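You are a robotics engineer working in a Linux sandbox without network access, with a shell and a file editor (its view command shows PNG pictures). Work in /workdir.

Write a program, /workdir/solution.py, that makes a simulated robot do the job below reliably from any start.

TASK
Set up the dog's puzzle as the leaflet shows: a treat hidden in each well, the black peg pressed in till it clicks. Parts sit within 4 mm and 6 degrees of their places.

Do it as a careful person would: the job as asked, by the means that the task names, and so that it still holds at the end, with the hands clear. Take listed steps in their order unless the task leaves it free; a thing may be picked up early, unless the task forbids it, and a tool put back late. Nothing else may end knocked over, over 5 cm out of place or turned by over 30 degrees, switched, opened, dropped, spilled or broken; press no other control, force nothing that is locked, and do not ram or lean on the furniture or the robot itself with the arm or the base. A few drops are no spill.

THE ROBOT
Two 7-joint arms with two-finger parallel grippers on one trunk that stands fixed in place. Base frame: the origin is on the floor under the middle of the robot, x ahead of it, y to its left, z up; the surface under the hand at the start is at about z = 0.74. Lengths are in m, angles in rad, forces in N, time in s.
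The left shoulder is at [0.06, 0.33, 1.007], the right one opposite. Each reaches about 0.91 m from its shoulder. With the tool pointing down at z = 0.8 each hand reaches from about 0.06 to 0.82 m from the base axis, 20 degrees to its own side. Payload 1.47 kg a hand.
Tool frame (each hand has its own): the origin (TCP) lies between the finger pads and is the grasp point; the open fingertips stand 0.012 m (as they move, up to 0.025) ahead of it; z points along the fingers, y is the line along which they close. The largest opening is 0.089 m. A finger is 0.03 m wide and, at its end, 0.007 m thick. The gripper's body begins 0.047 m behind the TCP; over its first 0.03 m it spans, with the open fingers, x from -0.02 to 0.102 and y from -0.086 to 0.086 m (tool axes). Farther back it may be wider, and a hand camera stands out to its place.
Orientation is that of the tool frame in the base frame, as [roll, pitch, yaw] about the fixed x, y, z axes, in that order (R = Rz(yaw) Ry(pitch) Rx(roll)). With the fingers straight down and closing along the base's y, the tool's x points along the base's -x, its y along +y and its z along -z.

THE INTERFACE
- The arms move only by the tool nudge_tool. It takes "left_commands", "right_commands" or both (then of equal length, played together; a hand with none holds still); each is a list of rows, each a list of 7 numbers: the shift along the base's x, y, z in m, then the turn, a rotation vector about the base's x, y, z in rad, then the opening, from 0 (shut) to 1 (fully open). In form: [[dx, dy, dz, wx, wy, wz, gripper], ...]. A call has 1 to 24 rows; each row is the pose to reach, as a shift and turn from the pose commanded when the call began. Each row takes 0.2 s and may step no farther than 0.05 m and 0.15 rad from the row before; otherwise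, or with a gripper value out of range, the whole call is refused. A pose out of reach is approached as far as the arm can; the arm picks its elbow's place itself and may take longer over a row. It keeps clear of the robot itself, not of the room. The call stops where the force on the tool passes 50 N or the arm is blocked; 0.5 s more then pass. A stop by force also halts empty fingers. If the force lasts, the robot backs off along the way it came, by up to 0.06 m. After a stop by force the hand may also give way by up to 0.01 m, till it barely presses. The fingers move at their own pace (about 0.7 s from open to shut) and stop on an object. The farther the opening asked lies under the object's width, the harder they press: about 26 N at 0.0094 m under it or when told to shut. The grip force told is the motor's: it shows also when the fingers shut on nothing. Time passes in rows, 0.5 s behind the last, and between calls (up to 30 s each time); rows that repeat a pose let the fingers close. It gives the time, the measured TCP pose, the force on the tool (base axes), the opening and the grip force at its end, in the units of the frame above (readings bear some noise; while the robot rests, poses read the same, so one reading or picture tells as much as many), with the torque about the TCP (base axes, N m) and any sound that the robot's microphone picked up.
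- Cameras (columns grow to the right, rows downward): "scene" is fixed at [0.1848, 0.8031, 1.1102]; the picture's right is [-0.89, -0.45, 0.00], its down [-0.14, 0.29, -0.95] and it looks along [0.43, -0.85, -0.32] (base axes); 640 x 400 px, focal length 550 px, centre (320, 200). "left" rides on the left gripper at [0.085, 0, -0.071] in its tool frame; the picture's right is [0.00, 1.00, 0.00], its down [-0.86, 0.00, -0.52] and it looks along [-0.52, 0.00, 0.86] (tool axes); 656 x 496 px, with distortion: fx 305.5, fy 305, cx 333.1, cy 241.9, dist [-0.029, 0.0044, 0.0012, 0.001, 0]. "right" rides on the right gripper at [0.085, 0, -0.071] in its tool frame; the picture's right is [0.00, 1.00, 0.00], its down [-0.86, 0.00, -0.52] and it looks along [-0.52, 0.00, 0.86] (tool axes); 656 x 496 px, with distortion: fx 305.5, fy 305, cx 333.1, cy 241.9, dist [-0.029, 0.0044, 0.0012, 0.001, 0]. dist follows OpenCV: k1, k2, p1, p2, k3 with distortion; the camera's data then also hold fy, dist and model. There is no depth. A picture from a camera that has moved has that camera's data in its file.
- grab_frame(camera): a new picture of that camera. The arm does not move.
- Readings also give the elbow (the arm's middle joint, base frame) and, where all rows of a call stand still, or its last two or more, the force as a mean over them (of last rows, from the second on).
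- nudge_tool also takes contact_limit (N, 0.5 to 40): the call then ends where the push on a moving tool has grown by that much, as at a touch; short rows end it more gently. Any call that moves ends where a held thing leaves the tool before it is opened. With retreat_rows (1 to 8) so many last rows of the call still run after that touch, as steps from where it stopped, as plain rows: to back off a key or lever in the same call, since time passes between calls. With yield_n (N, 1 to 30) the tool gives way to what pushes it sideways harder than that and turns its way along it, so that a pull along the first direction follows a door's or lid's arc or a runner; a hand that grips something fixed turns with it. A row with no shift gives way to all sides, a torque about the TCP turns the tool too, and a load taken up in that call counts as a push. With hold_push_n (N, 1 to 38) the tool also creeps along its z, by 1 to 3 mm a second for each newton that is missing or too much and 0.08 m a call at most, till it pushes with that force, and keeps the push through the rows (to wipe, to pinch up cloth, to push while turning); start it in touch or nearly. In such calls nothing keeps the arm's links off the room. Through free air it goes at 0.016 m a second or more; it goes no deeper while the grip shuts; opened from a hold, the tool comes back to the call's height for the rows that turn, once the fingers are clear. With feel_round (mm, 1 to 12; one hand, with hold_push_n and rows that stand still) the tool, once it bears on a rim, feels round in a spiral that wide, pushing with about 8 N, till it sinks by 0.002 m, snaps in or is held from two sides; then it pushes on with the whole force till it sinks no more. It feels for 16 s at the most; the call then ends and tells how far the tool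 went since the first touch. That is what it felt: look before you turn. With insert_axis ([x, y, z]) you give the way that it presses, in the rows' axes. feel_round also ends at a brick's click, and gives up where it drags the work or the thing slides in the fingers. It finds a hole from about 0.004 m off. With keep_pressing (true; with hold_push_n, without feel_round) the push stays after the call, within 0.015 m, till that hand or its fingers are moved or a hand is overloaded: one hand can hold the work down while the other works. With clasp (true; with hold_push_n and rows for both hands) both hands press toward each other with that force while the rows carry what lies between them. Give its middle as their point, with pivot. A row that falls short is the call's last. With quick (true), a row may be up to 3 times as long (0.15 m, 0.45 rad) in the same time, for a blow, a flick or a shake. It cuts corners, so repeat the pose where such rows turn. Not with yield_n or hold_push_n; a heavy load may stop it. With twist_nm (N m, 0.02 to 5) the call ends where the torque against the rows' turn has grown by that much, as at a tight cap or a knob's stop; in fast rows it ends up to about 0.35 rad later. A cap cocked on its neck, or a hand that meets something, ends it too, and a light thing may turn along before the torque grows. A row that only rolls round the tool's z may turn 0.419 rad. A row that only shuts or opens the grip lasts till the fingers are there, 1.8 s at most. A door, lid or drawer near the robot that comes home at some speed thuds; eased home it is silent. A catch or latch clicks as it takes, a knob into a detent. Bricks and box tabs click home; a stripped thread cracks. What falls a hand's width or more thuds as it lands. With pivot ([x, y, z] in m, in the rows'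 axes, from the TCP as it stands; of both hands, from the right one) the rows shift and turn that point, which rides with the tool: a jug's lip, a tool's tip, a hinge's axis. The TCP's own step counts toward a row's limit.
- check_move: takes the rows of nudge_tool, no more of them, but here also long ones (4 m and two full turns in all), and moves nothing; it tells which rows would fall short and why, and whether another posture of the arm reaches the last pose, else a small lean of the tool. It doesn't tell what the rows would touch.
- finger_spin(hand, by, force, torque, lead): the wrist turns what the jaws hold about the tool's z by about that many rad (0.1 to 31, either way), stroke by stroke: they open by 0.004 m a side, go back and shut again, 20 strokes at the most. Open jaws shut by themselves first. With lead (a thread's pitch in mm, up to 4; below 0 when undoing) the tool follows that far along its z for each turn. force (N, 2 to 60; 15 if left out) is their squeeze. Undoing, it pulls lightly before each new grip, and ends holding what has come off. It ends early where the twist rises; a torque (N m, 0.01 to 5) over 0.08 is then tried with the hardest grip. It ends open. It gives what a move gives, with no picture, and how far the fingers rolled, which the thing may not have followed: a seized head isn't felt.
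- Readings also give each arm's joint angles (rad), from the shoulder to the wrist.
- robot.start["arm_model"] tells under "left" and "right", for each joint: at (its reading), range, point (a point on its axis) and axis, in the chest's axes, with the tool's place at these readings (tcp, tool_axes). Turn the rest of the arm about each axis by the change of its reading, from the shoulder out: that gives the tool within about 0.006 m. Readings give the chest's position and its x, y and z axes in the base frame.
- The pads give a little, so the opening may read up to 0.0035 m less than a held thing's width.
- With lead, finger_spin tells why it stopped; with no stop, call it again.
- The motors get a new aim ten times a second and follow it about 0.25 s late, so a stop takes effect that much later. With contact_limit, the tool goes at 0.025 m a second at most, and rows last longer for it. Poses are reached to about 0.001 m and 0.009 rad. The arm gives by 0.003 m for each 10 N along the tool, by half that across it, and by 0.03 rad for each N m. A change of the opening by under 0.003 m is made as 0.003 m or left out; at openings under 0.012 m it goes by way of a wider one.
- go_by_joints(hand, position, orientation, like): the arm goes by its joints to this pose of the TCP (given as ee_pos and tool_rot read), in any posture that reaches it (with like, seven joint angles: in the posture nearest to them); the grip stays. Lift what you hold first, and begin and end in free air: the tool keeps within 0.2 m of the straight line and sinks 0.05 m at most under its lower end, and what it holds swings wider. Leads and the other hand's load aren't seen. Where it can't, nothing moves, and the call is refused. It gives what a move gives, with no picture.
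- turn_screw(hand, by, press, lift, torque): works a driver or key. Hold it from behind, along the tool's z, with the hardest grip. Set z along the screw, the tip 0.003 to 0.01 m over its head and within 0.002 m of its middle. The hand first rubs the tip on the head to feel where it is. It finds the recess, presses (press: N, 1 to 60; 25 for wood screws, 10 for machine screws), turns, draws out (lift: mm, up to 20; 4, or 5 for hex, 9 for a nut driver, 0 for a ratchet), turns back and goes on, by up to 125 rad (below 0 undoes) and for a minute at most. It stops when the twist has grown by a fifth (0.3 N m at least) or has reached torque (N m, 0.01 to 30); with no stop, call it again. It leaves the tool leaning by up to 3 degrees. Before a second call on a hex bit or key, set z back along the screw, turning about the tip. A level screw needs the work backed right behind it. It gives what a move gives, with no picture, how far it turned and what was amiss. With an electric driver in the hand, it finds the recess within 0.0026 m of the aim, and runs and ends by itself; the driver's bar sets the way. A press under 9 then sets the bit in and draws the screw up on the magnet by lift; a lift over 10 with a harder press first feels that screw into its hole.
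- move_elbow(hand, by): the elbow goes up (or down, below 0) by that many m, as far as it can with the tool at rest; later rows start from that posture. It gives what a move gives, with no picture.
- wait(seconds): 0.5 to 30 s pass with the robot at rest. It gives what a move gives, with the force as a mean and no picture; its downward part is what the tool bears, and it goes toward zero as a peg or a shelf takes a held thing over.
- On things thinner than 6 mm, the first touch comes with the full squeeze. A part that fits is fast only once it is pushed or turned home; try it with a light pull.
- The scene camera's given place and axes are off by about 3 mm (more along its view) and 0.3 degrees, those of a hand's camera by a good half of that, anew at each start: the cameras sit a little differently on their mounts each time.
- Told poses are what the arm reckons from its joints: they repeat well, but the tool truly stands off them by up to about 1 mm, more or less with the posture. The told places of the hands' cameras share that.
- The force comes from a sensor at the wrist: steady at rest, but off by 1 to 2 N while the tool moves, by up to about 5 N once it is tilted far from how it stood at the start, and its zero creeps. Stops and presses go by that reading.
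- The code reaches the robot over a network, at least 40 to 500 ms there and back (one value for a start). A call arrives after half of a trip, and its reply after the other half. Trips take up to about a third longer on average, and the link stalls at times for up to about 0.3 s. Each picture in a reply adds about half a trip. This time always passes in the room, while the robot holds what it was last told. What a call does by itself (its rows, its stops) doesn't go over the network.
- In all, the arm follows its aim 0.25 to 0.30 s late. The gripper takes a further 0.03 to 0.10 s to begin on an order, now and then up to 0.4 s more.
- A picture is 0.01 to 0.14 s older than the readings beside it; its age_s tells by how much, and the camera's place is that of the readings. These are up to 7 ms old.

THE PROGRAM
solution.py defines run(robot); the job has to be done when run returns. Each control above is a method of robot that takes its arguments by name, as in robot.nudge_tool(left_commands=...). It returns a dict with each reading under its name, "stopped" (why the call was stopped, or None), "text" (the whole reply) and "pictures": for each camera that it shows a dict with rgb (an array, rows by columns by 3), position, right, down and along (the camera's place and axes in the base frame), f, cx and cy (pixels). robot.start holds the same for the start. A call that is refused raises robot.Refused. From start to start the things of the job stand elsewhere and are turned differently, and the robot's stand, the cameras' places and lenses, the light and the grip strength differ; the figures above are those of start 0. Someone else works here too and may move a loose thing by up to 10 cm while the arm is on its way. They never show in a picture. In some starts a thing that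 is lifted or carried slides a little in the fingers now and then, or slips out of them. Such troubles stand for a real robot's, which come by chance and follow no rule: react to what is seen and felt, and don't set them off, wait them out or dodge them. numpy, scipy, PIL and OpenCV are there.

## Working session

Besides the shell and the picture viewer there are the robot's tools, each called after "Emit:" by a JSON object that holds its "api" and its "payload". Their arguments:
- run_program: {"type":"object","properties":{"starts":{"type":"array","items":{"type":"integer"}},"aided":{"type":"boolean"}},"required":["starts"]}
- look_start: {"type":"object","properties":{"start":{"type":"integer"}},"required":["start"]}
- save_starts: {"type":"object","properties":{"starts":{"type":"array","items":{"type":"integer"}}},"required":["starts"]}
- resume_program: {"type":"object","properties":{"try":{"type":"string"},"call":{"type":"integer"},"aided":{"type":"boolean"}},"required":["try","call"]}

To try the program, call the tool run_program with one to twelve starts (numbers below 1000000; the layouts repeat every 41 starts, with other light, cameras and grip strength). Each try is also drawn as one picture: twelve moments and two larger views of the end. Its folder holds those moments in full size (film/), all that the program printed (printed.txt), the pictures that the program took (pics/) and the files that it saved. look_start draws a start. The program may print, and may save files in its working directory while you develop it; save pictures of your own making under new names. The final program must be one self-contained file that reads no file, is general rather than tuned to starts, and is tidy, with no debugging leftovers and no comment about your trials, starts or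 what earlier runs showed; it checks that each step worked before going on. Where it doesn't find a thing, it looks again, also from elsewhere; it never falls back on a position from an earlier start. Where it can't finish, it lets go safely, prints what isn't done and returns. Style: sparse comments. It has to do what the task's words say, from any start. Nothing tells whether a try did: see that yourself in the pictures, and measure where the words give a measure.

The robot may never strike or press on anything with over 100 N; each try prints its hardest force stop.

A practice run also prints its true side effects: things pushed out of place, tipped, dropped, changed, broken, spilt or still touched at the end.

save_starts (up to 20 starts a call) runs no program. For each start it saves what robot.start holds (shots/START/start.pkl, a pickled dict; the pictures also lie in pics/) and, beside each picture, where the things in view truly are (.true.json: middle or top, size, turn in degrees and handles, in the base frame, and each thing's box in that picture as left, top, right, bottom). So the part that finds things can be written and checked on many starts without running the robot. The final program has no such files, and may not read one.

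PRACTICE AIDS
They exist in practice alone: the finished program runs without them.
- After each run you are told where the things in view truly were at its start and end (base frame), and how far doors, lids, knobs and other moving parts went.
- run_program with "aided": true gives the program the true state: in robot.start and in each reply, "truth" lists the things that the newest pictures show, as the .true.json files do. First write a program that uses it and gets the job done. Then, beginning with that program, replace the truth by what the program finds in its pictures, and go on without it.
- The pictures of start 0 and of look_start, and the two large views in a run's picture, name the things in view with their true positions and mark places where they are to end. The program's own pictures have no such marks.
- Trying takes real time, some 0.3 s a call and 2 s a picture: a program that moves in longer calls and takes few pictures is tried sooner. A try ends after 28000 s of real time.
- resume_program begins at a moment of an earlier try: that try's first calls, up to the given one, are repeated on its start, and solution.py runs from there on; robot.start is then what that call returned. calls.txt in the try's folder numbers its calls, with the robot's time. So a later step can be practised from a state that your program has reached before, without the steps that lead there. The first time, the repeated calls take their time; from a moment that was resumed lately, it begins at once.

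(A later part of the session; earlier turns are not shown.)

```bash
PLAY = {"treat": (0.0015, 0.0002, 0.0015, 0.002, 0.02, 0.002), "slider": (0.003, 0.001, 0.003, 0.08, 0.03, 0.08),
        "lid": (0.003, 0.001, 0.003, 0.08, 0.03, 0.08), "peg": (0.001, 0.0007, 0.001, 0.05, 0.03, 0.05)}


class Scene:
    def __init__(self):
        self.board = Thing("board", "board", "timber")
        self.leaflet = Thing("leaflet", "leaflet", "paper")
        self.block = Thing("peg block", "block", "brown")
        self.peg = Thing("peg", "peg", "black")
        self.sliders = {c: Thing(c + " slider", "slider", c) for c in CHANNEL_WELLS}
        self.lids = {c: Thing(c + " lid", "lid", c) for c in ROUND_WELLS}
        self.parts = [*self.sliders.values(), *self.lids.values(), self.peg]
        self.treats, self.dish = [], []
        self.riding = {}

    def things(self, *but):
        every = [self.board, self.leaflet, self.block, *self.parts, *self.treats]
        return [thing for thing in every if thing.T is not None and thing not in but]

    def heights(self, *but):
        return Heights(self.things(*but))

    def solids(self, *but):
        return [piece for thing in self.things(*but) for piece in thing.solid()]

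    def backdrop(self):
        return self.solids(self.block, *self.parts, *self.treats)

    def in_front(self, thing, view, T=None):
        """Pieces of other things that may hide part of this one."""
        eye, middle = view.T[:3, 3], apply(thing.T if T is None else T, thing.middle)
        pieces = [piece for piece in self.solids(thing, self.board, self.leaflet)
                  if norm(piece.mean(0) - eye) < norm(middle - eye)]
        if self.over_board(middle) and middle[2] < TABLE_Z + 0.052:
            return pieces + [apply(self.board.T, rail) for rail in RAILS]
        return pieces

    def over_board(self, p):
        return (abs(apply(inverse(self.board.T), p)[:2]) < (0.15, 0.095)).all()

    def record(self, thing, T):
        thing.T, thing.missing = T, False
        self.riding.pop(thing, None)
        if self.over_board(thing.centre):
            self.riding[thing] = inverse(self.board.T) @ T

    def set_board(self, T):
        self.board.T, self.board.missing = T, False
        for thing, pose in self.riding.items():
            thing.T = T @ pose

    def track_board(self, view):
        T, share, count = fit(self.board, self.board.T, [view], (0.004, 0.004, 0.0005, 0.0005, 0.0005, 0.02),
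                              (10, 6, 3, 3), self.solids(self.board, self.leaflet))
        if share < 0.5 or count < 60:
            self.board.missing = True
            raise Trouble("the board is not where it was")
        self.set_board(frame(T[:3, 3], UP * heading(T[:3, 0])))

    def note(self, view):
        """Records the loose things that the picture shows on the table."""
        for thing in self.parts + [self.block]:
            if thing in self.riding:
                continue
            for score, T in spot(thing, view, self.backdrop())[:1]:
                moved = thing.T is not None and 0.01 < norm(apply(T, thing.middle) - thing.centre) < 0.13
                if score > thing.score or (moved and score > SURE[thing.kind] + 0.2):
                    thing.score, thing.T = score, T
        for score, T in spot(Thing("treat", "treat", "brown"), view, self.solids(*self.treats)):
            same = [treat for treat in self.treats if norm(treat.T[:2, 3] - T[:2, 3]) < 0.02]
            if not same and score > 0.5:
                same = [Thing("treat", "treat", "brown")]
                self.treats += same
            if same and score > same[0].score:
                same[0].score, same[0].T = score, T

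    def sight(self, thing, view, spread=FLAT):
        """Measures a thing that should show in the picture."""
        about = frame(thing.centre)
        turns = {"slider": (0, PI / 2), "peg": (0, PI), "treat": (0, PI / 4)}.get(thing.kind, (0,))
        starts = [about @ frame(w=UP * turn) @ inverse(about) @ thing.T for turn in turns]
        score, T = best_fit(thing, starts, [view], spread, (12, 8, 5, 3, 3), self.in_front(thing, view))
        if score < SURE[thing.kind]:
            thing.missing = True
            raise Trouble("the %s is not where it was expected" % thing.name)
        self.record(thing, T)

    def sight_load(self, arm, view):
        """Measures how the held thing sits in the fingers."""
        about = view.tool @ frame(grip_point(arm.load, arm.held))
        T, share, _ = fit(arm.load, view.tool @ arm.held, [view], PLAY[arm.load.kind], (14, 10, 6, 4, 3, 2), (), about)
        if share > 0.55:
            arm.held = inverse(view.tool) @ T
        arm.load.T = arm.tool @ arm.held

    def offset(self, thing, home):
        """A thing's shift from a pose on the board, in the board's axes."""
        return (inverse(self.board.T @ home) @ thing.T)[:3, 3]
EOF
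cat > src/g_motion.py <<'EOF'


# ---------------------------------------------------------------- getting about

class Mover(Scene):
    def __init__(self, robot):
        super().__init__()
        self.left, self.right = self.arms = Arm(robot, "left"), Arm(robot, "right")
        self.left.other, self.right.other = self.right, self.left
        self.random, self.setbacks = np.random.default_rng(0), 0

    def by_nearness(self, point):
        return sorted(self.arms, key=lambda arm: norm(point - arm.shoulder))

    def route(self, arm, ends, height, heights, opening, q=None, start=None, then=None):
        """Rehearses crossings to the ends and the paths that follow them; returns costs, paths and joints."""
        direct = cruise(arm.pose if start is None else start, ends, height)
        q = np.broadcast_to(arm.q if q is None else q, (len(direct), 7))
        paths = np.concatenate([direct, ease_tilt(direct, 0.85)])
        whole = paths if then is None else np.concatenate([paths, np.concatenate([then, then])], 1)
        cost, q = arm.rehearse(np.concatenate([q, q]), whole, heights, opening)
        best = cost.reshape(2, -1).argmin(0) * len(direct) + np.arange(len(direct))
        # After a setback, other ways than the cheapest get their turn.
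        variety = 0.4 * min(max(self.setbacks - 1, 0), 3) * self.random.random(len(best))
        return cost[best] + variety, paths[best], q[best]

    def go(self, arm, ends, extra=0.0):
        """Takes the empty hand to the cheapest of the ends."""
        cost, paths, _ = self.route(arm, arm.unwound(ends), TABLE_Z + 0.12, self.heights(), arm.width)
        if not np.isfinite(cost).any():
            raise Trouble("the %s hand found no way" % arm.side)
        arm.move(paths[(cost + extra).argmin()], 0.04)
        arm.straighten()

    def park(self, arm):
        aside = np.array([0.36, 0.46 * np.sign(arm.shoulder[1]), 1.0])
        if norm(arm.pose[:3] - aside) > 0.01:
            self.go(arm, [(*aside, yaw, 0, 0) for yaw in np.linspace(-1.5, 1.5, 7)])
            arm.parked_q = arm.q

    def view_of(self, arm, point, distance, turn=None, width=1.0):
        """A picture from as straight above the point as is handy, turned from the arm's outward direction."""
        self.park(arm.other)
        outward = heading(np.array(point) - arm.shoulder)
        turns = np.linspace(-2, 2, 9) if turn is None else turn + np.array([0, -0.3, 0.3])
        ends = np.array([(0, 0, 0, outward + by, tilt, 0) for by in turns for tilt in (-0.25, 0, 0.2, 0.4, 0.6, 0.8)])
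        angle = CAMERA_PITCH - 0.13
        ends[:, :3] = point - tool_axes(ends) @ (CAMERA + distance * np.array([-np.sin(angle), 0, np.cos(angle)]))
        arm.width = min(width, arm.widest)
        self.go(arm, ends, 2 * abs(ends[:, 4] - angle) + 0.2 * abs(ends[:, 3] - outward - (turn or 0)))
        return arm.look()

    def approaches(self, arm, thing, heights, shift=None):
        """Grasps, with the cost, path and joints of getting over each and of lifting or shifting from there."""
        poses = arm.unwound(grasps(thing, heights).reshape(-1, 6))
        if not len(poses):
            return poses, np.zeros(0), None, None
        overs = raised(poses, 0.05)
        ends = poses if shift is None else poses + np.r_[shift, 0, 0, 0]
        then = np.concatenate([line(overs, poses, 4), line(poses, ends, 1 if shift is None else 8),
                               line(ends, raised(ends, 0.05), 1)], 1)
        cost, paths, joints = self.route(arm, overs, TABLE_Z + 0.11, heights, GRIPS[thing.kind][2] * MM, then=then)
        return poses, cost + 1.5 * abs(poses[:, 4]), paths, joints

    def deliveries(self, arm, thing, places, starts, joints, helds, heights):
        """Ways from the starts to the places, as (cost, start's index, place, path), cheapest first."""
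        ways = [(i, place, end) for i, held in enumerate(helds) for place in places
                for end in arm.unwound(place.tools(thing, held)) if abs(end[4]) < 1.0]
        if not ways:
            return []
        index, owners, ends = zip(*ways)
        index, ends = np.array(index), np.array(ends)
        height = np.array([TABLE_Z + CARRY - lowest(thing, helds[i], line(starts[i], end, 4)[0]).min()
                           for i, _, end in ways])
        cost, paths, _ = self.route(arm, ends, height, heights, (GRIPS[thing.kind][1] + 6) * MM,
                                    joints[index], starts[index])
        cost += 1.5 * abs(ends[:, 4]) + [place.cost for place in owners]
        if thing.kind == "peg":
            cost += 3 * (ends[:, 4] > 0.6)      # from above, the head hides the shaft
        return [(cost[k], index[k], owners[k], paths[k]) for k in np.argsort(cost) if np.isfinite(cost[k])]

    def plan(self, thing, places, arms=None):
        """The best way to bring the thing to one of the places: cost, arm, path to the thing and grasp."""
        heights, best = self.heights(thing), (np.inf, None, None, None)
        for arm in arms or self.by_nearness(thing.centre):
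            if best[0] < 3:
                break
            poses, cost, paths, joints = self.approaches(arm, thing, heights)
            order = np.argsort(cost)[:np.isfinite(cost).sum()]
            for first in range(0, len(order), 12):
                some = order[first:first + 12]
                if cost[some[0]] + 0.8 > best[0]:
                    break
                helds = [inverse(tool_frame(pose)) @ thing.T for pose in poses[some]]
                for more, k, _, _ in self.deliveries(arm, thing, places, paths[some, -1], joints[some], helds, heights):
                    if more + cost[some[k]] < best[0]:
                        best = (more + cost[some[k]], arm, paths[some[k]], poses[some[k]])
        return best

    def free_spots(self, thing, arm):
        """Clear places on the table, handiest for the arm first."""
        heights, ring = self.heights(thing), lathe((0, 0), (25, 0), (50, 0), (70, 0), sides=16)
        spots = np.array([(x, y, TABLE_Z) for x in np.arange(0.3, 0.8, 0.03) for y in np.arange(-0.54, 0.5, 0.03)])
        clear = heights.gap(spots[:, None] + ring, True) > -0.001
        for point in self.dish:
            clear &= norm(spots[:, :2] - point[:2]) > 0.11
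        spots = spots[clear]
        handy = norm(spots[:, :2] - arm.shoulder[:2] * (1, 0.8) - (0.47, 0))
        chosen = []
        for spot_at in spots[np.argsort(handy)]:
            if all(norm(spot_at - other) > 0.1 for other in chosen):
                chosen.append(spot_at)
        return chosen[:3]

    def stages(self, thing, place):
        """Places on the table from which the thing can be brought to its place, at the cost of that."""
        was, stages = thing.T, []
        around = np.arange(12) * PI / 6
        for arm in self.by_nearness(thing.centre):
            for spot_at in self.free_spots(thing, arm):
                for turn in [leaning(yaw, PEG_LEAN) for yaw in around] if thing.kind == "peg" else [np.eye(4)]:
                    thing.T = frame(spot_at) @ resting(thing, turn)
                    stages.append(Place(thing.T, cost=self.plan(thing, [place], [arm])[0]))
                    if thing.kind in ("lid", "slider") and lean(was) > 1:
                        # Let go at a slant, it falls back on its foot.
                        stages += [Place(thing.T @ leaning(yaw, 0.75), cost=stages[-1].cost) for yaw in around]
                thing.T = was
                if thing.kind == "peg" and min(stage.cost for stage in stages) < 5:
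                    return [stage for stage in stages if np.isfinite(stage.cost)]
        return [stage for stage in stages if np.isfinite(stage.cost)]
EOF
cat > src/h_job.py <<'EOF'


# ---------------------------------------------------------------- the job

# How far over its place, in mm, a thing is just clear of the board.
CLEAR = {"treat": 9, "slider": 13, "lid": 11, "peg": 16}
# The sliders end a little deeper than their wells' middles, which leaves the peg's head room.
SLIDER_ENDS = {"green": -110.3, "orange": -59.6, "purple": -9.0}
LOOKOUTS = [(0.45, 0.22), (0.78, 0.22), (0.78, -0.3), (0.45, -0.35), (0.55, -0.05), (0.4, 0.42), (0.6, -0.52)]


class Job(Mover):
    def __init__(self, robot):
        super().__init__(robot)
        self.robot = robot
        self.filled = set()
        self.clicked = False

    # ------------------------------------------------------------ looking round

    def lookouts(self, first=()):
        for point, distance in [*first, *(((x, y, TABLE_Z), 0.36) for x, y in LOOKOUTS)]:
            arm = self.by_nearness(np.array(point))[0]
            try:
                yield arm, self.view_of(arm, point, distance)
            except Trouble:
                self.back_off()

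    def survey(self):
        views = [arm.look(self.robot.start) for arm in self.arms]
        self.leaflet.T = spot_leaflet(views)
        self.board.T = max(map(spot_board, views), key=lambda pair: pair[0])[1]
        for arm in self.arms:
            self.park(arm)
        self.find_board()
        for arm in (self.right, self.left):
            self.calibrate(arm)
        for view, arm in zip(views, self.arms):
            view.remount(arm.mount)
            self.note(view)
        for _, view in self.lookouts():
            views.append(view)
            self.note(view)
            if len(self.treats) >= 6 and all(thing.score > SURE[thing.kind] for thing in self.parts + [self.block]):
                break
        self.leaflet.T = spot_leaflet(views)
        if self.leaflet.T is not None:
            self.leaflet.T = fit(self.leaflet, self.leaflet.T, views, (0.02, 0.02, 0, 0, 0, 0.05))[0]
        self.dish = [treat.centre for treat in self.treats]

    def find_board(self):
        for _, view in self.lookouts([] if self.board.T is None else [(self.board.centre, 0.33)]):
            score, T = spot_board(view)
            if score > 0.6:
                T, share, _ = fit(self.board, T, [view])
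                if share > 0.55:
                    return self.set_board(T)
        raise Trouble("the board was not found")

    def calibrate(self, arm):
        for _ in range(3):
            views = [self.view_of(arm, self.board.centre, 0.24, turn) for turn in (-1.5, 0, 1.5)]
            mount, match = calibrate(self.board, views)
            if match > 0.6:
                arm.mount = mount
                return self.track_board(views[1])
            self.find_board()
        raise Trouble("the board could not be measured")

    def locate(self, thing):
        """Finds a thing that has been moved or has fallen, however it lies."""
        first = [] if thing.T is None else [(np.r_[thing.centre[:2], TABLE_Z + 0.02], d) for d in (0.24, 0.36)]
        self.riding.pop(thing, None)
        thing.T = None
        ground = Heights([self.board])
        for arm, view in self.lookouts(first):
            others = self.solids(self.board)
            if thing.kind == "treat":
                others += [apply(self.board.T, rail) for rail in RAILS]
            for score, T in spot(thing, view, others, ground)[:3]:
                if self.examine(arm, thing, T):
                    return
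        raise Trouble("the %s was not found" % thing.name)

    def examine(self, arm, thing, T):
        """Measures a thing in any pose from two sides; tells whether it is there."""
        middle = apply(T, thing.middle)
        arm = self.by_nearness(middle)[0]
        views = [self.view_of(arm, middle, 0.2, turn) for turn in (-1.0, 1.0)]
        starts = [T] + [frame(middle - apply(S, thing.middle)) @ S for S in resting_poses(thing, True)]
        score, T = best_fit(thing, starts, views, LOOSE, (14, 10, 6, 4, 3), self.in_front(thing, views[1], T))
        if score > SURE[thing.kind]:
            self.record(thing, T)
        return score > SURE[thing.kind]

    # ------------------------------------------------------------ taking and setting down

    def take(self, arm, thing, path, grasp):
        """Closes the fingers on the thing."""
        _, width, opening, _ = np.array(GRIPS[thing.kind]) * MM
        self.park(arm.other)
        arm.width = opening
        arm.move(path, 0.04)
        view = arm.look()
        self.sight(thing, view)
        found, thing.score = thing.T, 1.0
        self.note(view)
        thing.T = found
        poses = grasps(thing, self.heights(thing), grasp[3]).reshape(-1, 6)
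        poses[:, 3] = grasp[3] + wrap(poses[:, 3] - grasp[3])
        change = norm(poses[:, :3] - grasp[:3]) / 0.02 + abs(poses[:, 3] - grasp[3]) / 0.4 + 10 * abs(poses[:, 4] - grasp[4])
        if not len(poses) or change.min() > 1:
            raise Trouble("the %s has shifted" % thing.name)
        grasp = poses[change.argmin()]
        arm.move([raised(grasp, 0.045), raised(grasp, 0.022)], 0.015)
        arm.move([grasp], 0.004, contact_limit=5)
        arm.grip(0)
        if abs(arm.opening - width + 0.0015) > 0.004:
            raise Trouble("the fingers did not close on the %s" % thing.name)
        held = inverse(arm.tool) @ thing.T
        arm.load, arm.held = thing, frame((0, -grip_point(thing, held)[1], 0)) @ held
        self.riding.pop(thing, None)

    def carry(self, arm, path, step=0.03, **options):
        """Moves with a load; tells whether the tool got to the end."""
        arrived = arm.follow(path, step, **options)
        thing = arm.load
        thing.T = arm.tool @ arm.held
        if not arrived:
            arm.grip(0)
        if arm.opening < (GRIPS[thing.kind][1] - 7) * MM:
            arm.load, thing.missing = None, True
            raise Trouble("the %s slipped out of the fingers" % thing.name)
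        return arrived

    def release(self, arm):
        thing, arm.load = arm.load, None
        self.record(thing, arm.tool @ arm.held)
        arm.grip((GRIPS[thing.kind][1] + 6) * MM)
        arm.rise(0.06)

    def set_down(self, arm, places):
        thing = arm.load
        ways = self.deliveries(arm, thing, places, arm.pose[None], arm.q[None], [arm.held], self.heights(thing))
        if not ways:
            raise Trouble("there is no way to bring the %s" % thing.name)
        _, _, place, path = ways[0]
        goal, clear = path[-1], CLEAR[thing.kind] * MM if place.board else 0.008
        if not self.carry(arm, [*path[:20], raised(goal, clear + 0.022)]):
            raise Trouble("the %s hand was held up" % arm.side)
        for _ in range(4):
            view = arm.look()
            self.sight_load(arm, view)
            if place.board:
                self.track_board(view)
            goal = place.tools(thing, arm.held, goal[3])
            self.carry(arm, [raised(goal, arm.pose[2] - goal[2]), raised(goal, clear)], 0.01)
            self.carry(arm, [goal], 0.002, contact_limit=4)
            if arm.pose[2] - goal[2] < 0.003:
                return self.release(arm)
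            self.carry(arm, [raised(arm.pose, goal[2] + clear + 0.004 - arm.pose[2])], 0.005)
        raise Trouble("the %s would not go down" % thing.name)

    def bring(self, thing, place):
        """Brings a thing to a place, by way of the table where one grasp won't do; returns the arm."""
        for _ in range(3):
            if thing.T is None or thing.missing:
                self.locate(thing)
            places = [place]
            cost, arm, path, grasp = self.plan(thing, places)
            if cost > 6:
                stages = self.stages(thing, place)
                staged = self.plan(thing, stages) if stages and min(s.cost for s in stages) < cost - 1 else (np.inf,)
                if np.isfinite(staged[0]):
                    places, (cost, arm, path, grasp) = stages, staged
            if arm is None:
                break
            self.take(arm, thing, path, grasp)
            self.carry(arm, [raised(arm.pose, 0.03)], 0.01)
            self.set_down(arm, places)
            if places[0] is place:
                return arm
            thing.missing = lean(thing.T) > 0.1 and thing.kind != "peg"
        raise Trouble("there is no way to bring the %s" % thing.name)

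    def back_off(self):
        """Sets down what is held and lifts the hands clear."""
        for arm in self.arms:
            if arm.load:
                thing = arm.load
                turns = [leaning(yaw, PEG_LEAN) for yaw in np.arange(8) * PI / 4] if thing.kind == "peg" else [np.eye(4)]
                try:
                    self.set_down(arm, [Place(frame(at) @ turn) for at in self.free_spots(thing, arm) for turn in turns])
                except Trouble:
                    if arm.load:
                        arm.follow([raised(arm.pose, TABLE_Z - arm.pose[2])], 0.003, contact_limit=4)
                        self.release(arm)
                thing.missing = True
            if arm.pose[2] < TABLE_Z + 0.11:
                if arm.width < arm.opening:
                    arm.grip(arm.opening + 0.008)
                arm.rise(TABLE_Z + 0.12 - arm.pose[2])

    # ------------------------------------------------------------ the leaflet's steps

    def fill(self, colour):
        well = {**CHANNEL_WELLS, **ROUND_WELLS}[colour]
        for treat in [treat for treat in self.treats if treat.missing]:
            self.treats.remove(treat)
            self.locate(treat)
            self.treats.append(treat)
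        treat = min(self.treats, key=lambda treat: norm(treat.centre - self.board.centre))
        arm = self.bring(treat, Place(on_board(well, FLOOR - 5), self.board, PI / 2))
        self.treats.remove(treat)
        self.riding.pop(treat)
        self.track_board(self.view_of(arm, (self.board.T @ on_board(well, FLOOR))[:3, 3], 0.17, width=0.045))

    def slide(self, colour):
        slider, home = self.sliders[colour], on_board((SLIDER_ENDS[colour], CHANNEL_Y), FLOOR)
        for _ in range(4):
            if slider.T is None or slider.missing:
                self.locate(slider)
            along, across, up = self.offset(slider, home)
            if abs(across) > 0.004 or abs(up) > 0.003 or lean(slider.T) > 0.1 or not -0.05 < along < 0.26:
                self.bring(slider, Place(on_board(BAY, FLOOR), self.board, PI))
            elif abs(along) > 0.0015:
                self.shift(slider, home)
            else:
                return
        raise Trouble("the %s is not in its place" % slider.name)

    def shift(self, slider, home):
        """Moves a slider along the channel by its knob."""
        heights, ways = self.heights(slider), []
        for arm in self.arms:
            poses, cost, paths, _ = self.approaches(arm, slider, heights, -self.offset(slider, home)[0] * self.board.T[:3, 0])
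            if np.isfinite(cost).any():
                ways.append((cost.min() + (norm(arm.pose[:3] - slider.centre) > 0.15), arm, paths[cost.argmin()], poses[cost.argmin()]))
        if not ways:
            raise Trouble("there is no way to shift the %s" % slider.name)
        _, arm, path, grasp = min(ways, key=lambda way: way[0])
        self.take(arm, slider, path, grasp)
        slider.T = arm.tool @ arm.held
        shift = np.r_[self.board.T[:2, :2] @ -self.offset(slider, home)[:2], 0.0005, 0, 0, 0]
        start = arm.pose
        for part in line(start, start + shift, 3)[0]:
            if not self.carry(arm, [part], 0.005, contact_limit=8):
                break
        self.release(arm)
        view = arm.look()
        self.track_board(view)
        self.sight(slider, view)

    def lock(self):
        arm = self.bring(self.peg, Place(on_board(PEG_HOLE, FLOOR - 12), self.board))
        top = (self.board.T @ on_board(PEG_HOLE, FLOOR + 42))[:3, 3]
        self.view_of(arm, top, 0.17, width=0.045)
        arm.width = 0
        ends = np.array([(0, 0, 0, yaw, tilt, 0) for yaw in np.arange(12) * PI / 6 for tilt in TILTS])
        ends[:, :3] = top + 0.006 * UP - tool_axes(ends) @ (0, 0, fingertip(0)) + 0.015 * tool_axes(ends)[..., 0] * (ends[:, 4:5] > 0)
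        self.go(arm, ends, 4 * ends[:, 4])
        arm.look()
        arm.follow([raised(arm.pose, -0.035)], 0.003, contact_limit=3)
        for _ in range(10):
            arm.nudge([frame(-0.0007 * UP) @ arm.aim, frame(-0.0015 * UP) @ arm.aim])
            if arm.force[2] > 33:
                break
        arm.rise(0.06)
        self.record(self.peg, self.board.T @ on_board(PEG_HOLE, 1))
        self.view_of(arm, top, 0.17, width=0.045)

    def cover(self, colour):
        lid, home = self.lids[colour], on_board(ROUND_WELLS[colour], FLOOR - 7)
        for _ in range(3):
            if lid.T is not None and not lid.missing and norm(self.offset(lid, home)) < 0.003 and lean(lid.T) < 0.06:
                return
            view = self.bring(lid, Place(home, self.board)).look()
            self.track_board(view)
            self.sight(lid, view, (0.003, 0.003, 0.002, 0.05, 0.05, 0))
        raise Trouble("the %s is not in its place" % lid.name)

    def insist(self, step, *args):
        for self.setbacks in range(8):
            try:
                if self.board.missing:
                    self.find_board()
                return step(*args)
            except Trouble as trouble:
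                print("Trying again:", trouble)
                self.back_off()
        raise Trouble("gave up")

    def work(self):
        self.survey()
        for colour in CHANNEL_WELLS:
            self.insist(self.fill, colour)
        for colour in CHANNEL_WELLS:
            self.insist(self.slide, colour)
        self.insist(self.lock)
        for colour in ROUND_WELLS:
            self.insist(self.fill, colour)
        for colour in ROUND_WELLS:
            self.insist(self.cover, colour)
        self.view_of(self.left, self.board.centre, 0.27)
        self.park(self.left)


def run(robot):
    Job(robot).work()
EOF
cat > src/z_dev.py <<'EOF'


# ======== dev tail
import time as _time, sys as _sys, pickle as _pickle
np.set_printoptions(precision=2, suppress=True, linewidth=220)
_looks = []
class _Spy:
    def __init__(s, r):
        s.r, s.start, s.Refused, s.n, s.truth, s.t, s.k = r, r.start, r.Refused, 0, r.start.get('truth'), 0, 0
    def __getattr__(s, name):
        def call(**k):
            f = _sys._getframe(1); chain = []
            while f and len(chain) < 2:
                n = f.f_code.co_name
                if not n.startswith(('<', '_')) and n not in ('nudge', 'follow', 'move', 'look', 'carry', 'go', 'lookouts'): chain.append(n)
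                f = f.f_back
            s.n += 1; chain = '<'.join(chain)
            o = getattr(s.r, name)(**k)
            if o.get('truth'): s.truth = o['truth']
            side = k.get('hand') or k.get('camera') or ('left' if 'left_commands' in k else 'right')
            opts = {a: b for a, b in k.items() if not a.endswith('commands') and a not in ('position', 'orientation', 'like')}
            if name == 'grab_frame': s.k += 1; s.chain = chain; print('#%d LOOK %d %s %s' % (s.n, s.k, side, chain))
            else:
                extra = {a: b for a, b in o.items() if not a.startswith(('left', 'right', 'chest', 'stopped in')) and a not in ('text', 'pictures', 'time', 'truth') and b}
                if 'stopped' in extra: extra['stopped'] = extra['stopped'].split('; the commanded')[0]
                print('#%d t%.0f %s %s' % (s.n, o['time'], side[0], chain), opts or '', np.array(o[side + '_ee_pos']) * 1000, 'F', o[side + '_force'], 'op %.1f' % (o[side + '_opening'] * 1000), extra or '')
                odd = [l for l in o['text'].split('\n') if not l.startswith(('left', 'right', 'chest', 'time', 'stopped in'))]
                if odd: print('    TEXT', odd[:4])
            return o
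        return call
_NAMES = {'board': 'puzzle board', 'treat': 'dog treat', 'peg': 'locking peg'}
def _cmp(thing, T=None):
    T = thing.T if T is None else T
    if T is None: return 'None'
    c = apply(T, thing.middle)
    out = '%s %s yaw %.1f lean %.1f' % (thing.name, c * 1000, np.degrees(heading(T[:3, 0])), np.degrees(lean(T)))
    ts = [t for t in (_spy.truth or []) if t['name'] == _NAMES.get(thing.name, thing.name)]
    if ts:
        t = min(ts, key=lambda t: norm(c - t['centre']))
        out += ' | err %s yaw %s tilt %s' % ((c - t['centre']) * 1000, t['yaw'], t['tilt'])
    return out
def _after(name, show):
    f = getattr(Job, name)
    def _g(self, *a, **k):
        global _job; _job = self
        try: r = f(self, *a, **k)
        except Trouble: print('   ', name, 'FAILED', _last, _best); raise
        text = show(self, r, *a)
        if text: print('   ', name, text)
        return r
    setattr(Job, name, _g)
_fit, _best_fit, _look, _last, _best, _job = fit, best_fit, Arm.look, '', '', None
def fit(thing, *a, **k):
    global _last
    r = _fit(thing, *a, **k); _last = '(%.2f %d)' % r[1:]; return r
def best_fit(*a, **k):
    global _best
    r = _best_fit(*a, **k); _best = '[%.2f]' % r[0]; return r
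def _l(arm, reply=None):
    v = _look(arm, reply)
    if reply is None:
        _looks.append(dict(side=arm.side, tool=arm.tool, opening=arm.opening, mount=arm.mount, grey=arm.grey, truth=_spy.truth, chain=_spy.chain, n=_spy.n,
                           things=[(t.name, t.T) for t in _job.things()] if _job else [], load=arm.load and arm.load.name, held=arm.held))
    return v
Arm.look = _l
_after('sight', lambda J, r, thing, *a: '%s %s' % (_best, _cmp(thing)))
_after('sight_load', lambda J, r, arm, view: '%s grip %s axis %s %s' % (_last, grip_point(arm.load, arm.held) * 1000, arm.held[:3, 2], _cmp(arm.load)))
_after('track_board', lambda J, r, *a: '%s %s' % (_last, _cmp(J.board)))
_after('examine', lambda J, r, arm, thing, T: '%s %s %s' % (r, _best, _cmp(thing)))
_after('calibrate', lambda J, r, arm: str(arm.mount * 1000))
_after('park', lambda J, r, arm: '')
_after('survey', lambda J, r: '\n      '.join(['%.2f ' % t.score + _cmp(t) for t in J.things()]))
_after('plan', lambda J, r, thing, places, arms=None: '' if arms else '%s %s cost %.2f %s' % (r[1] and r[1].side, thing.name, r[0], r[3]))
_after('stages', lambda J, r, *a: str(np.sort([s.cost for s in r])[:12]))
_run = run
def run(robot):
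    global _spy
    _spy = _Spy(robot); t0 = _time.time()
    try: _run(_spy)
    finally:
        _pickle.dump(_looks, open('looks.pkl', 'wb'))
        print('.\n' * 30 + 'real %.0f cpu %.0f' % (_time.time() - t0, _time.process_time()))
EOF
tools/build.sh
cat > tools/plantest.py <<'EOF'
from vis import *
from lay import truth
import pickle,time
class Fake:
    Refused=RuntimeError
    def __init__(s,st): s.start=st
def world(s):
    J=Job(Fake(pickle.load(open(f'/workdir/shots/{s}/start.pkl','rb'))))
    V=[a.look(J.robot.start) for a in J.arms]
    J.leaflet.T=spot_leaflet(V)
    by={t.name:t for t in [*J.sliders.values(),*J.lids.values(),J.block]}; by['puzzle board']=J.board
    for t in sorted(truth(s),key=lambda t:t['name']=='locking peg'):
        T=frame([*t['centre'][:2],t['foot_top_z'][0]],UP*np.radians(t['yaw']))
        if t['name'] in by: by[t['name']].T=T
        if t['name']=='dog treat': J.treats.append(Thing('treat','treat','brown')); J.treats[-1].T=T
        if t['name']=='locking peg':
            f=[x for v in V for x in spot(J.peg,v,J.board.solid()) if norm(apply(x[1],J.peg.middle)-t['centre'])<.03]
            J.peg.T=f[0][1] if f else frame([*t['centre'][:2],.74])@resting_poses(J.peg)[1]
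    J.dish=[t.centre for t in J.treats]
    for a in J.arms: warp(a,np.array([.36,.46*np.sign(a.shoulder[1]),1,0,0,0])); a.parked_q=a.q
    return J
def warp(a,pose):
    q=a.q[None]
    for p in line(a.pose,pose,30)[0]: q=a.solve(q,p[None],3,.3)
    a.q=q[0]; a.pose=pose
def targets(J):
    B=J.board
    for t,w in zip(sorted(J.treats,key=lambda t:t.T[1,3]),[*CHANNEL_WELLS.values(),*ROUND_WELLS.values()]): yield t,Place(on_board(w,FLOOR-5),B,PI/2),None
    for c,t in J.sliders.items(): yield t,Place(on_board(BAY,FLOOR),B,PI),on_board(CHANNEL_WELLS[c],FLOOR)
    yield J.peg,Place(on_board(PEG_HOLE,FLOOR-12),B),on_board(PEG_HOLE,1)
    for c,t in J.lids.items(): yield t,Place(on_board(ROUND_WELLS[c],FLOOR-7),B),on_board(ROUND_WELLS[c],FLOOR-7)
if __name__=='__main__':
  for s in range(int(sys.argv[1]),int(sys.argv[2])):
    J=world(s); out=[]; t0=time.time()
    for t,pl,end in targets(J):
        c,arm,path,g=J.plan(t,[pl])
        out.append(t.kind[0]+('%s%.1f/%.1f'%(arm.side[0].upper(),c,g[4]) if g is not None else 'XX'))
        if c>6:
            st=J.stages(t,pl); r=J.plan(t,st) if st else [np.inf]
            out.append('(%d %.1f %.1f)'%(len(st),min([x.cost for x in st]+[99]),r[0]))
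        if t.kind=='slider':
            t.T=pl.pose(); out.append('>%.1f'%min(J.approaches(a,t,J.heights(t),-J.offset(t,end)[0]*J.board.T[:3,0])[1].min() for a in J.arms))
        t.T=None if end is None else J.board.T@end
    print(s,' '.join(out),'%.0fs'%(time.time()-t0),flush=True)
EOF
cd tools; export OMP_NUM_THREADS=1; (python plantest.py 0 10 > /tmp/p0 2>&1 & python plantest.py 10 20 > /tmp/p1 2>&1; wait); cat /tmp/p0 /tmp/p1
```

```text
1400 solution.py
0 tL1.4/0.0 tL1.2/0.0 tL1.3/0.0 tL0.6/0.0 tL0.8/0.0 tL1.5/0.2 sR0.9/0.0 >0.8 sR0.7/0.0 >0.7 sR1.4/0.0 >0.7 pR7.7/-0.5 (11 4.4 5.1) lL0.7/0.0 lL0.8/0.0 lL2.8/0.5 9s
1 tL1.4/0.0 tL1.3/0.0 tL1.3/0.0 tL0.7/0.0 tL0.8/0.0 tL0.8/0.0 sR0.6/0.0 >0.8 sR0.8/0.0 >0.8 sR2.2/0.3 >0.8 pR4.8/0.9 lL0.9/0.0 lL0.7/0.0 lL1.7/0.2 5s
2 tL1.3/0.0 tL1.8/0.2 tL1.3/0.0 tL1.0/0.0 tL0.8/0.0 tL0.9/0.0 sR0.9/0.0 >0.6 sR2.1/0.3 >0.5 sR0.7/0.0 >0.5 pR4.6/0.9 lL0.8/0.0 lL0.8/0.0 lL0.7/0.0 5s
3 tL1.2/0.0 tL1.4/0.0 tL1.3/0.0 tL0.9/0.0 tL0.8/0.0 tL0.9/0.0 sR0.5/0.0 >0.7 sR1.7/0.2 >0.6 sR0.5/0.0 >0.5 pXX (11 4.7 6.7) lL0.8/0.0 lL2.1/0.3 lL0.7/0.0 11s
4 tL1.2/0.0 tL1.2/0.0 tL1.6/0.0 tL1.3/0.2 tL0.8/0.0 tL0.8/0.0 sR0.8/0.0 >0.6 sR1.5/0.2 >0.5 sR0.7/0.0 >0.5 pXX (8 4.9 7.2) lL1.4/0.2 lL0.7/0.0 lL6.5/0.8 (6 0.6 7.3) 19s
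5 tL1.3/0.0 tL1.4/0.0 tL1.3/0.0 tL1.0/0.0 tL0.9/0.0 tL1.0/0.0 sR3.3/0.5 >0.5 sR0.5/0.0 >0.5 sR0.5/0.0 >0.5 pR4.2/0.6 lL0.9/0.0 lL0.8/0.0 lL0.7/0.0 8s
6 tL1.9/0.2 tL1.4/0.0 tL1.3/0.0 tL0.7/0.0 tL1.3/0.2 tXX (3 0.8 1.8) sR0.6/0.0 >0.7 sR0.6/0.0 >0.7 sR0.7/0.0 >0.7 pXX (9 4.6 8.1) lL0.7/0.0 lL1.8/0.3 lL2.5/0.3 16s
7 tL1.2/0.0 tL1.3/0.0 tL1.2/0.0 tL0.9/0.0 tL0.8/0.0 tL0.9/0.0 sR0.7/0.0 >0.7 sR1.6/0.2 >0.6 sR0.6/0.0 >0.6 pR7.9/-0.5 (5 4.8 5.8) lL0.7/0.0 lL0.7/0.0 lL2.8/0.5 14s
8 tL1.3/0.0 tL1.4/0.0 tL1.3/0.0 tL0.7/0.0 tL0.7/0.0 tL1.4/0.2 sR0.9/0.0 >0.7 sR0.8/0.0 >0.7 sR0.8/0.0 >0.6 pXX (9 4.2 6.9) lL0.7/0.0 lL0.7/0.0 lL1.4/0.2 9s
9 tL1.6/0.0 tL1.2/0.0 tL1.4/0.0 tL0.8/0.0 tL0.9/0.0 tL0.8/0.0 sR0.6/0.0 >0.7 sR0.9/0.0 >0.6 sR1.4/0.2 >0.5 pXX (10 4.6 6.2) lL0.7/0.0 lL0.7/0.0 lL1.5/0.2 9s
10 tL1.9/0.2 tL1.4/0.0 tL1.4/0.0 tL0.7/0.0 tL0.9/0.0 tXX (3 0.6 2.1) sR0.6/0.0 >0.7 sR2.1/0.3 >0.7 sR1.1/0.0 >0.6 pR4.9/0.9 lL0.8/0.0 lL1.9/0.3 lL2.2/0.3 8s
11 tL1.2/0.0 tL1.2/0.0 tL1.3/0.0 tL0.8/0.0 tL0.7/0.0 tL0.6/0.0 sR2.3/0.3 >0.7 sR0.5/0.0 >0.6 sR0.5/0.0 >0.5 pL5.6/0.9 lL1.0/0.0 lL1.5/0.2 lL1.4/0.2 5s
12 tL1.4/0.0 tL1.8/0.0 tL1.3/0.0 tL1.0/0.0 tL0.9/0.0 tL1.1/0.0 sR0.6/0.0 >0.6 sR0.8/0.0 >0.5 sR0.8/0.0 >0.5 pR4.8/0.6 lL1.4/0.2 lL0.7/0.0 lL1.5/0.2 5s
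13 tL1.2/0.0 tL1.3/0.0 tL1.9/0.2 tL1.4/0.2 tL0.9/0.0 tL0.7/0.0 sR0.7/0.0 >0.6 sR1.4/0.2 >0.6 sR2.2/0.3 >0.5 pXX (7 4.6 5.5) lL1.5/0.2 lL0.8/0.0 lL0.6/0.0 8s
14 tL1.8/0.2 tL1.8/0.2 tL2.2/0.2 tL2.0/0.2 tL0.9/0.0 tL0.8/0.0 sR0.5/0.0 >0.5 sR0.8/0.0 >0.5 sR2.0/0.3 >0.5 pXX (10 4.6 6.4) lL3.3/0.6 lL0.9/0.0 lL0.7/0.0 13s
15 tL1.3/0.0 tL1.2/0.0 tL1.2/0.0 tL1.3/0.2 tL0.7/0.0 tL0.8/0.0 sR1.8/0.2 >0.9 sR2.1/0.2 >0.9 sR2.0/0.2 >0.8 pR6.0/0.8 (10 4.6 5.6) lL1.7/0.2 lL0.8/0.0 lL0.7/0.0 13s
16 tL1.3/0.0 tL1.3/0.0 tL1.3/0.0 tL1.0/0.0 tL0.8/0.0 tL0.8/0.0 sR1.3/0.0 >0.7 sR2.0/0.2 >0.6 sR0.5/0.0 >0.5 pR4.4/0.8 lL2.3/0.3 lL2.0/0.3 lL0.7/0.0 8s
17 tL1.2/0.0 tL1.3/0.0 tL1.2/0.0 tL0.8/0.0 tL0.8/0.0 tL0.7/0.0 sR0.9/0.0 >0.6 sR2.1/0.3 >0.5 sR3.7/0.5 >0.5 pXX (11 4.3 5.3) lL0.8/0.0 lL0.8/0.0 lL0.6/0.0 8s
18 tL1.5/0.0 tL1.3/0.0 tL1.4/0.0 tL1.4/0.2 tL0.8/0.0 tL0.7/0.0 sR1.5/0.2 >0.8 sR2.0/0.3 >0.8 sR1.3/0.2 >0.8 pXX (10 4.6 5.6) lL1.4/0.2 lL0.8/0.0 lL5.1/0.9 12s
19 tL1.3/0.0 tL1.3/0.0 tL1.2/0.0 tL1.4/0.2 tL0.7/0.0 tL0.8/0.0 sR1.6/0.2 >1.1 sR1.5/0.2 >1.1 sR1.6/0.2 >1.1 pR4.9/0.8 lL1.4/0.2 lL4.6/0.7 lL0.6/0.0 9s
```

Emit:
{"api": "run_program", "payload": {"starts": [0,1,2], "aided": true}}

```text
start 0: the program crashed; ended at 113 s after 53 calls; force stops 0; side effects: none; picture: runs/007_start0/film.png
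truly, at the start (base frame, m): puzzle board middle [0.549, -0.071, 0.763], turned 94.0 degrees; dog treat middle [0.597, 0.268, 0.752], turned -93.0 degrees; dog treat middle [0.606, 0.224, 0.752], turned -86.0 degrees; dog treat middle [0.615, 0.18, 0.752], turned -79.0 degrees; dog treat middle [0.642, 0.278, 0.752], turned -72.0 degrees; dog treat middle [0.651, 0.234, 0.752], turned -65.0 degrees; dog treat middle [0.66, 0.189, 0.752], turned -58.0 degrees; blue lid middle [0.527, 0.372, 0.759], turned 87.0 degrees; red lid middle [0.87, 0.225, 0.759], turned 50.0 degrees; yellow lid middle [0.447, 0.288, 0.759], turned -166.0 degrees; orange slider middle [0.604, -0.293, 0.757], turned -94.0 degrees; purple slider middle [0.747, -0.179, 0.757], turned 176.0 degrees; green slider middle [0.42, -0.401, 0.757], turned 81.0 degrees; locking peg middle [0.56, -0.482, 0.75], turned -106.0 degrees; treat dish middle [0.628, 0.229, 0.746], turned -78.0 degrees; peg block middle [0.707, -0.323, 0.749], turned -90.0 degrees
truly, at the end (base frame, m): puzzle board middle [0.549, -0.071, 0.763], turned 94.0 degrees; dog treat middle [0.597, 0.268, 0.752], turned -93.0 degrees; dog treat middle [0.606, 0.224, 0.752], turned -86.0 degrees; dog treat middle [0.512, -0.184, 0.755], turned -176.0 degrees; dog treat middle [0.642, 0.278, 0.752], turned -72.0 degrees; dog treat middle [0.651, 0.234, 0.752], turned -65.0 degrees; dog treat middle [0.504, -0.132, 0.755], turned -86.0 degrees; blue lid middle [0.527, 0.372, 0.759], turned 87.0 degrees; red lid middle [0.87, 0.225, 0.759], turned 50.0 degrees; yellow lid middle [0.447, 0.288, 0.759], turned -166.0 degrees; orange slider middle [0.604, -0.293, 0.757], turned -94.0 degrees; purple slider middle [0.747, -0.179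, 0.757], turned 176.0 degrees; green slider middle [0.42, -0.401, 0.757], turned 81.0 degrees; locking peg middle [0.56, -0.482, 0.75], turned -106.0 degrees; peg block middle [0.707, -0.323, 0.749], turned -90.0 degrees; treat dish middle [0.628, 0.229, 0.746], turned -78.0 degrees
ff  [ 508.5 -132.7  860. ] F [-0.1, 0.1, 0.1] op 0.0 
#46 t99 l park<view_of  [359.6 460.  999.9] F [0.0, -0.2, 0.0] op 0.0 
#47 t102 r view_of<locate  [ 478.4 -170.9  901.7] F [0.2, 0.6, 0.5] op 88.8 
#48 LOOK 13 right view_of<locate
#49 t106 r view_of<examine  [ 474.7 -149.7  872.6] F [0.2, 0.7, -0.1] op 88.8 
#50 t108 r straighten<view_of {'hand': 'right'} [ 474.7 -149.8  872.6] F [0.1, 0.8, -0.2] op 88.8 
#51 LOOK 14 right view_of<examine
#52 t113 r view_of<examine  [ 500.5 -226.2  872.7] F [-0.1, 0.3, 0.3] op 88.8 
#53 LOOK 15 right view_of<examine
    examine True [0.87] treat [ 512.74 -184.23  749.25] yaw 3.4 lean 5.5 | err [ 0.74 -0.23 -5.75] yaw -176.0 tilt 0
    plan None treat cost inf None
    stages [1.03 1.3  1.42 1.47 1.55 1.65]
    plan None treat cost inf None
Trying again: there is no way to bring the treat
    plan None treat cost inf None
    stages [1.43 1.64 1.69 1.76 1.77 2.08]
    plan None treat cost inf None
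Trying again: there is no way to bring the treat
    plan None treat cost inf None
    stages [1.67 1.94 2.09 2.11 2.23 2.5 ]
    plan None treat cost inf None
Trying again: there is no way to bring the treat
    plan None treat cost inf None
    stages [1.58 1.92 1.92 2.37 2.44 2.48]
    plan None treat cost inf None
Trying again: there is no way to bring the treat
    plan None treat cost inf None
    stages [1.61 1.79 2.06 2.09 2.29 2.45]
    plan None treat cost inf None
Trying again: there is no way to bring the treat
    plan None treat cost inf None
    stages [1.52 2.03 2.06 2.08 2.39 2.61]
    plan None treat cost inf None
Trying again: there is no way to bring the treat
    plan None treat cost inf None
    stages [1.83 1.93 2.   2.08 2.31 2.68]
    plan None treat cost inf None
Trying again: there is no way to bring the treat
.
.
.
.
.
.
.
.
.
.
.
.
.
.
.
.
.
.
.
.
.
.
.
.
.
.
.
.
.
.
real 176 cpu 17
Traceback (most recent call last):
  File "solution.py", line 1397, in run
    try: _run(_spy)
         ~~~~^^^^^^
  File "solution.py", line 1318, in run
    Job(robot).work()
    ~~~~~~~~~~~~~~~^^
  File "solution.py", line 1305, in work
    self.insist(self.fill, colour)
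    ~~~~~~~~~~~^^^^^^^^^^^^^^^^^^^
  File "solution.py", line 1300, in insist
    raise Trouble("gave up")
<run_path>.Trouble: gave up

start 1: the program crashed; ended at 312 s after 138 calls; force stops 0; side effects: none; picture: runs/007_start1/film.png
truly, at the start (base frame, m): puzzle board middle [0.462, -0.026, 0.763], turned -14.0 degrees; dog treat middle [0.639, 0.329, 0.752], turned -121.0 degrees; dog treat middle [0.627, 0.286, 0.752], turned -114.0 degrees; dog treat middle [0.615, 0.243, 0.752], turned -107.0 degrees; dog treat middle [0.683, 0.317, 0.752], turned -100.0 degrees; dog treat middle [0.671, 0.274, 0.752], turned -93.0 degrees; dog treat middle [0.659, 0.23, 0.752], turned -86.0 degrees; blue lid middle [0.73, 0.489, 0.759], turned -78.0 degrees; red lid middle [0.746, 0.073, 0.759], turned -103.0 degrees; yellow lid middle [0.473, 0.407, 0.759], turned -117.0 degrees; orange slider middle [0.452, -0.227, 0.757], turned -164.0 degrees; purple slider middle [0.839, -0.399, 0.757], turned -138.0 degrees; green slider middle [0.549, -0.463, 0.757], turned -74.0 degrees; locking peg middle [0.554, -0.395, 0.75], turned -121.0 degrees
truly, at the end (base frame, m): puzzle board middle [0.462, -0.026, 0.763], turned -14.0 degrees; dog treat middle [0.639, 0.329, 0.752], turned -121.0 degrees; dog treat middle [0.466, 0.019, 0.755], turned -107.0 degrees; dog treat middle [0.683, 0.317, 0.752], turned -100.0 degrees; dog treat middle [0.671, 0.274, 0.752], turned -93.0 degrees; dog treat middle [0.417, 0.031, 0.755], turned -101.0 degrees; blue lid middle [0.73, 0.489, 0.759], turned -78.0 degrees; red lid middle [0.746, 0.073, 0.759], turned -103.0 degrees; yellow lid middle [0.473, 0.407, 0.759], turned -117.0 degrees; orange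 slider middle [0.417, 0.033, 0.789], turned 166.0 degrees; purple slider middle [0.576, -0.007, 0.789], turned 166.0 degrees; green slider middle [0.366, 0.045, 0.789], turned -14.0 degrees; peg block middle [0.707, -0.273, 0.749], turned -90.0 degrees; leaflet middle [0.936, -0.014, 0.873], turned -89.0 degrees; treat dish middle [0.649, 0.28, 0.746], turned -106.0 degrees
1  -0.7 889.1] F [-0.1, -0.4, -0.4] op 88.8 
#136 LOOK 32 right view_of<examine
#137 t311 r view_of<examine  [575.9 -55.1 889. ] F [-0.1, -0.2, 0.1] op 88.8 
#138 LOOK 33 right view_of<examine
    examine True [0.97] purple slider [577.55  -6.99 761.8 ] yaw 166.0 lean 173.9 | err [  1.55   0.01 -27.2 ] yaw 166.0 tilt 0
    plan None purple slider cost inf None
    stages [0.58 0.58 0.58 0.58 0.58 0.58 0.58 0.58 0.58 0.58 0.58 0.58]
    plan None purple slider cost inf None
Trying again: there is no way to bring the purple slider
    plan None purple slider cost inf None
    stages [0.72 0.72 0.72 0.72 0.72 0.72 0.72 0.72 0.72 0.72 0.72 0.72]
    plan None purple slider cost inf None
Trying again: there is no way to bring the purple slider
    plan None purple slider cost inf None
    stages [0.79 0.79 0.79 0.79 0.79 0.79 0.79 0.79 0.79 0.79 0.79 0.79]
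    plan None purple slider cost inf None
Trying again: there is no way to bring the purple slider
    plan None purple slider cost inf None
    stages [1.16 1.16 1.16 1.16 1.16 1.16 1.16 1.16 1.16 1.16 1.16 1.16]
    plan None purple slider cost inf None
Trying again: there is no way to bring the purple slider
    plan None purple slider cost inf None
    stages [1. 1. 1. 1. 1. 1. 1. 1. 1. 1. 1. 1.]
    plan None purple slider cost inf None
Trying again: there is no way to bring the purple slider
    plan None purple slider cost inf None
    stages [1.18 1.18 1.18 1.18 1.18 1.18 1.18 1.18 1.18 1.18 1.18 1.18]
    plan None purple slider cost inf None
Trying again: there is no way to bring the purple slider
    plan None purple slider cost inf None
    stages [0.84 0.84 0.84 0.84 0.84 0.84 0.84 0.84 0.84 0.84 0.84 0.84]
    plan None purple slider cost inf None
Trying again: there is no way to bring the purple slider
.
.
.
.
.
.
.
.
.
.
.
.
.
.
.
.
.
.
.
.
.
.
.
.
.
.
.
.
.
.
real 499 cpu 46
Traceback (most recent call last):
  File "solution.py", line 1397, in run
    try: _run(_spy)
         ~~~~^^^^^^
  File "solution.py", line 1318, in run
    Job(robot).work()
    ~~~~~~~~~~~~~~~^^
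  File "solution.py", line 1307, in work
    self.insist(self.slide, colour)
    ~~~~~~~~~~~^^^^^^^^^^^^^^^^^^^^
  File "solution.py", line 1300, in insist
    raise Trouble("gave up")
<run_path>.Trouble: gave up

start 2: the program crashed; ended at 708 s after 426 calls; force stops 0; side effects: none; picture: runs/007_start2/film.png
truly, at the start (base frame, m): puzzle board middle [0.553, -0.085, 0.763], turned -91.0 degrees; dog treat middle [0.698, 0.291, 0.752], turned -90.0 degrees; dog treat middle [0.71, 0.247, 0.752], turned -83.0 degrees; dog treat middle [0.721, 0.204, 0.752], turned -76.0 degrees; dog treat middle [0.743, 0.302, 0.752], turned -69.0 degrees; dog treat middle [0.754, 0.259, 0.752], turned -62.0 degrees; dog treat middle [0.766, 0.215, 0.752], turned -55.0 degrees; blue lid middle [0.594, 0.157, 0.759], turned 113.0 degrees; red lid middle [0.43, 0.359, 0.759], turned -169.0 degrees; yellow lid middle [0.447, 0.181, 0.759], turned -119.0 degrees; orange slider middle [0.829, -0.395, 0.757], turned -39.0 degrees; purple slider middle [0.436, -0.405, 0.757], turned -59.0 degrees; green slider middle [0.714, -0.194, 0.757], turned -159.0 degrees; locking peg middle [0.567, -0.348, 0.75], turned 2.0 degrees
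truly, at the end (base frame, m): puzzle board middle [0.553, -0.085, 0.763], turned -91.0 degrees; dog treat middle [0.505, -0.085, 0.755], turned -91.0 degrees; dog treat middle [0.505, -0.181, 0.755], turned -92.0 degrees; blue lid middle [0.54, -0.329, 0.759], turned 56.0 degrees; red lid middle [0.43, 0.359, 0.759], turned -169.0 degrees; yellow lid middle [0.447, 0.181, 0.759], turned -119.0 degrees; purple slider middle [0.598, -0.077, 0.789], turned -91.0 degrees; green slider middle [0.6, 0.025, 0.789], turned -91.0 degrees; locking peg middle [0.598, -0.114, 0.783], turned -89.0 degrees; peg block middle [0.707, -0.323, 0.749], turned -90.0 degrees
 op 88.8 
#422 LOOK 89 right view_of<locate
#423 t703 r view_of<examine  [ 514.7 -288.9  861. ] F [1.3, -0.3, -0.2] op 88.8 
#424 LOOK 90 right view_of<examine
#425 t708 r view_of<examine  [ 515.5 -370.1  861.4] F [-0.6, -0.6, 1.0] op 88.8 
#426 LOOK 91 right view_of<examine
    examine True [0.98] blue lid [ 541.23 -330.25  740.01] yaw 129.6 lean 175.1 | err [  1.23  -1.25 -18.99] yaw 56.0 tilt 0
    plan None blue lid cost inf None
    stages [0.44 0.44 0.44 0.44 0.44 0.44 0.44 0.44 0.44 0.44 0.44 0.44]
    plan None blue lid cost inf None
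Trying again: there is no way to bring the blue lid
    plan None blue lid cost inf None
    stages [0.59 0.59 0.59 0.59 0.59 0.59 0.59 0.59 0.59 0.59 0.59 0.59]
    plan None blue lid cost inf None
Trying again: there is no way to bring the blue lid
    plan None blue lid cost inf None
    stages [0.55 0.55 0.55 0.55 0.55 0.55 0.55 0.55 0.55 0.55 0.55 0.55]
    plan None blue lid cost inf None
Trying again: there is no way to bring the blue lid
    plan None blue lid cost inf None
    stages [0.69 0.69 0.69 0.69 0.69 0.69 0.69 0.69 0.69 0.69 0.69 0.69]
    plan None blue lid cost inf None
Trying again: there is no way to bring the blue lid
    plan None blue lid cost inf None
    stages [0.75 0.75 0.75 0.75 0.75 0.75 0.75 0.75 0.75 0.75 0.75 0.75]
    plan None blue lid cost inf None
Trying again: there is no way to bring the blue lid
    plan None blue lid cost inf None
    stages [0.59 0.59 0.59 0.59 0.59 0.59 0.59 0.59 0.59 0.59 0.59 0.59]
    plan None blue lid cost inf None
Trying again: there is no way to bring the blue lid
    plan None blue lid cost inf None
    stages [0.77 0.77 0.77 0.77 0.77 0.77 0.77 0.77 0.77 0.77 0.77 0.77]
    plan None blue lid cost inf None
Trying again: there is no way to bring the blue lid
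.
.
.
.
.
.
.
.
.
.
.
.
.
.
.
.
.
.
.
.
.
.
.
.
.
.
.
.
.
.
real 1347 cpu 82
Traceback (most recent call last):
  File "solution.py", line 1397, in run
    try: _run(_spy)
         ~~~~^^^^^^
  File "solution.py", line 1318, in run
    Job(robot).work()
    ~~~~~~~~~~~~~~~^^
  File "solution.py", line 1312, in work
    self.insist(self.cover, colour)
    ~~~~~~~~~~~^^^^^^^^^^^^^^^^^^^^
  File "solution.py", line 1300, in insist
    raise Trouble("gave up")
<run_path>.Trouble: gave up
```

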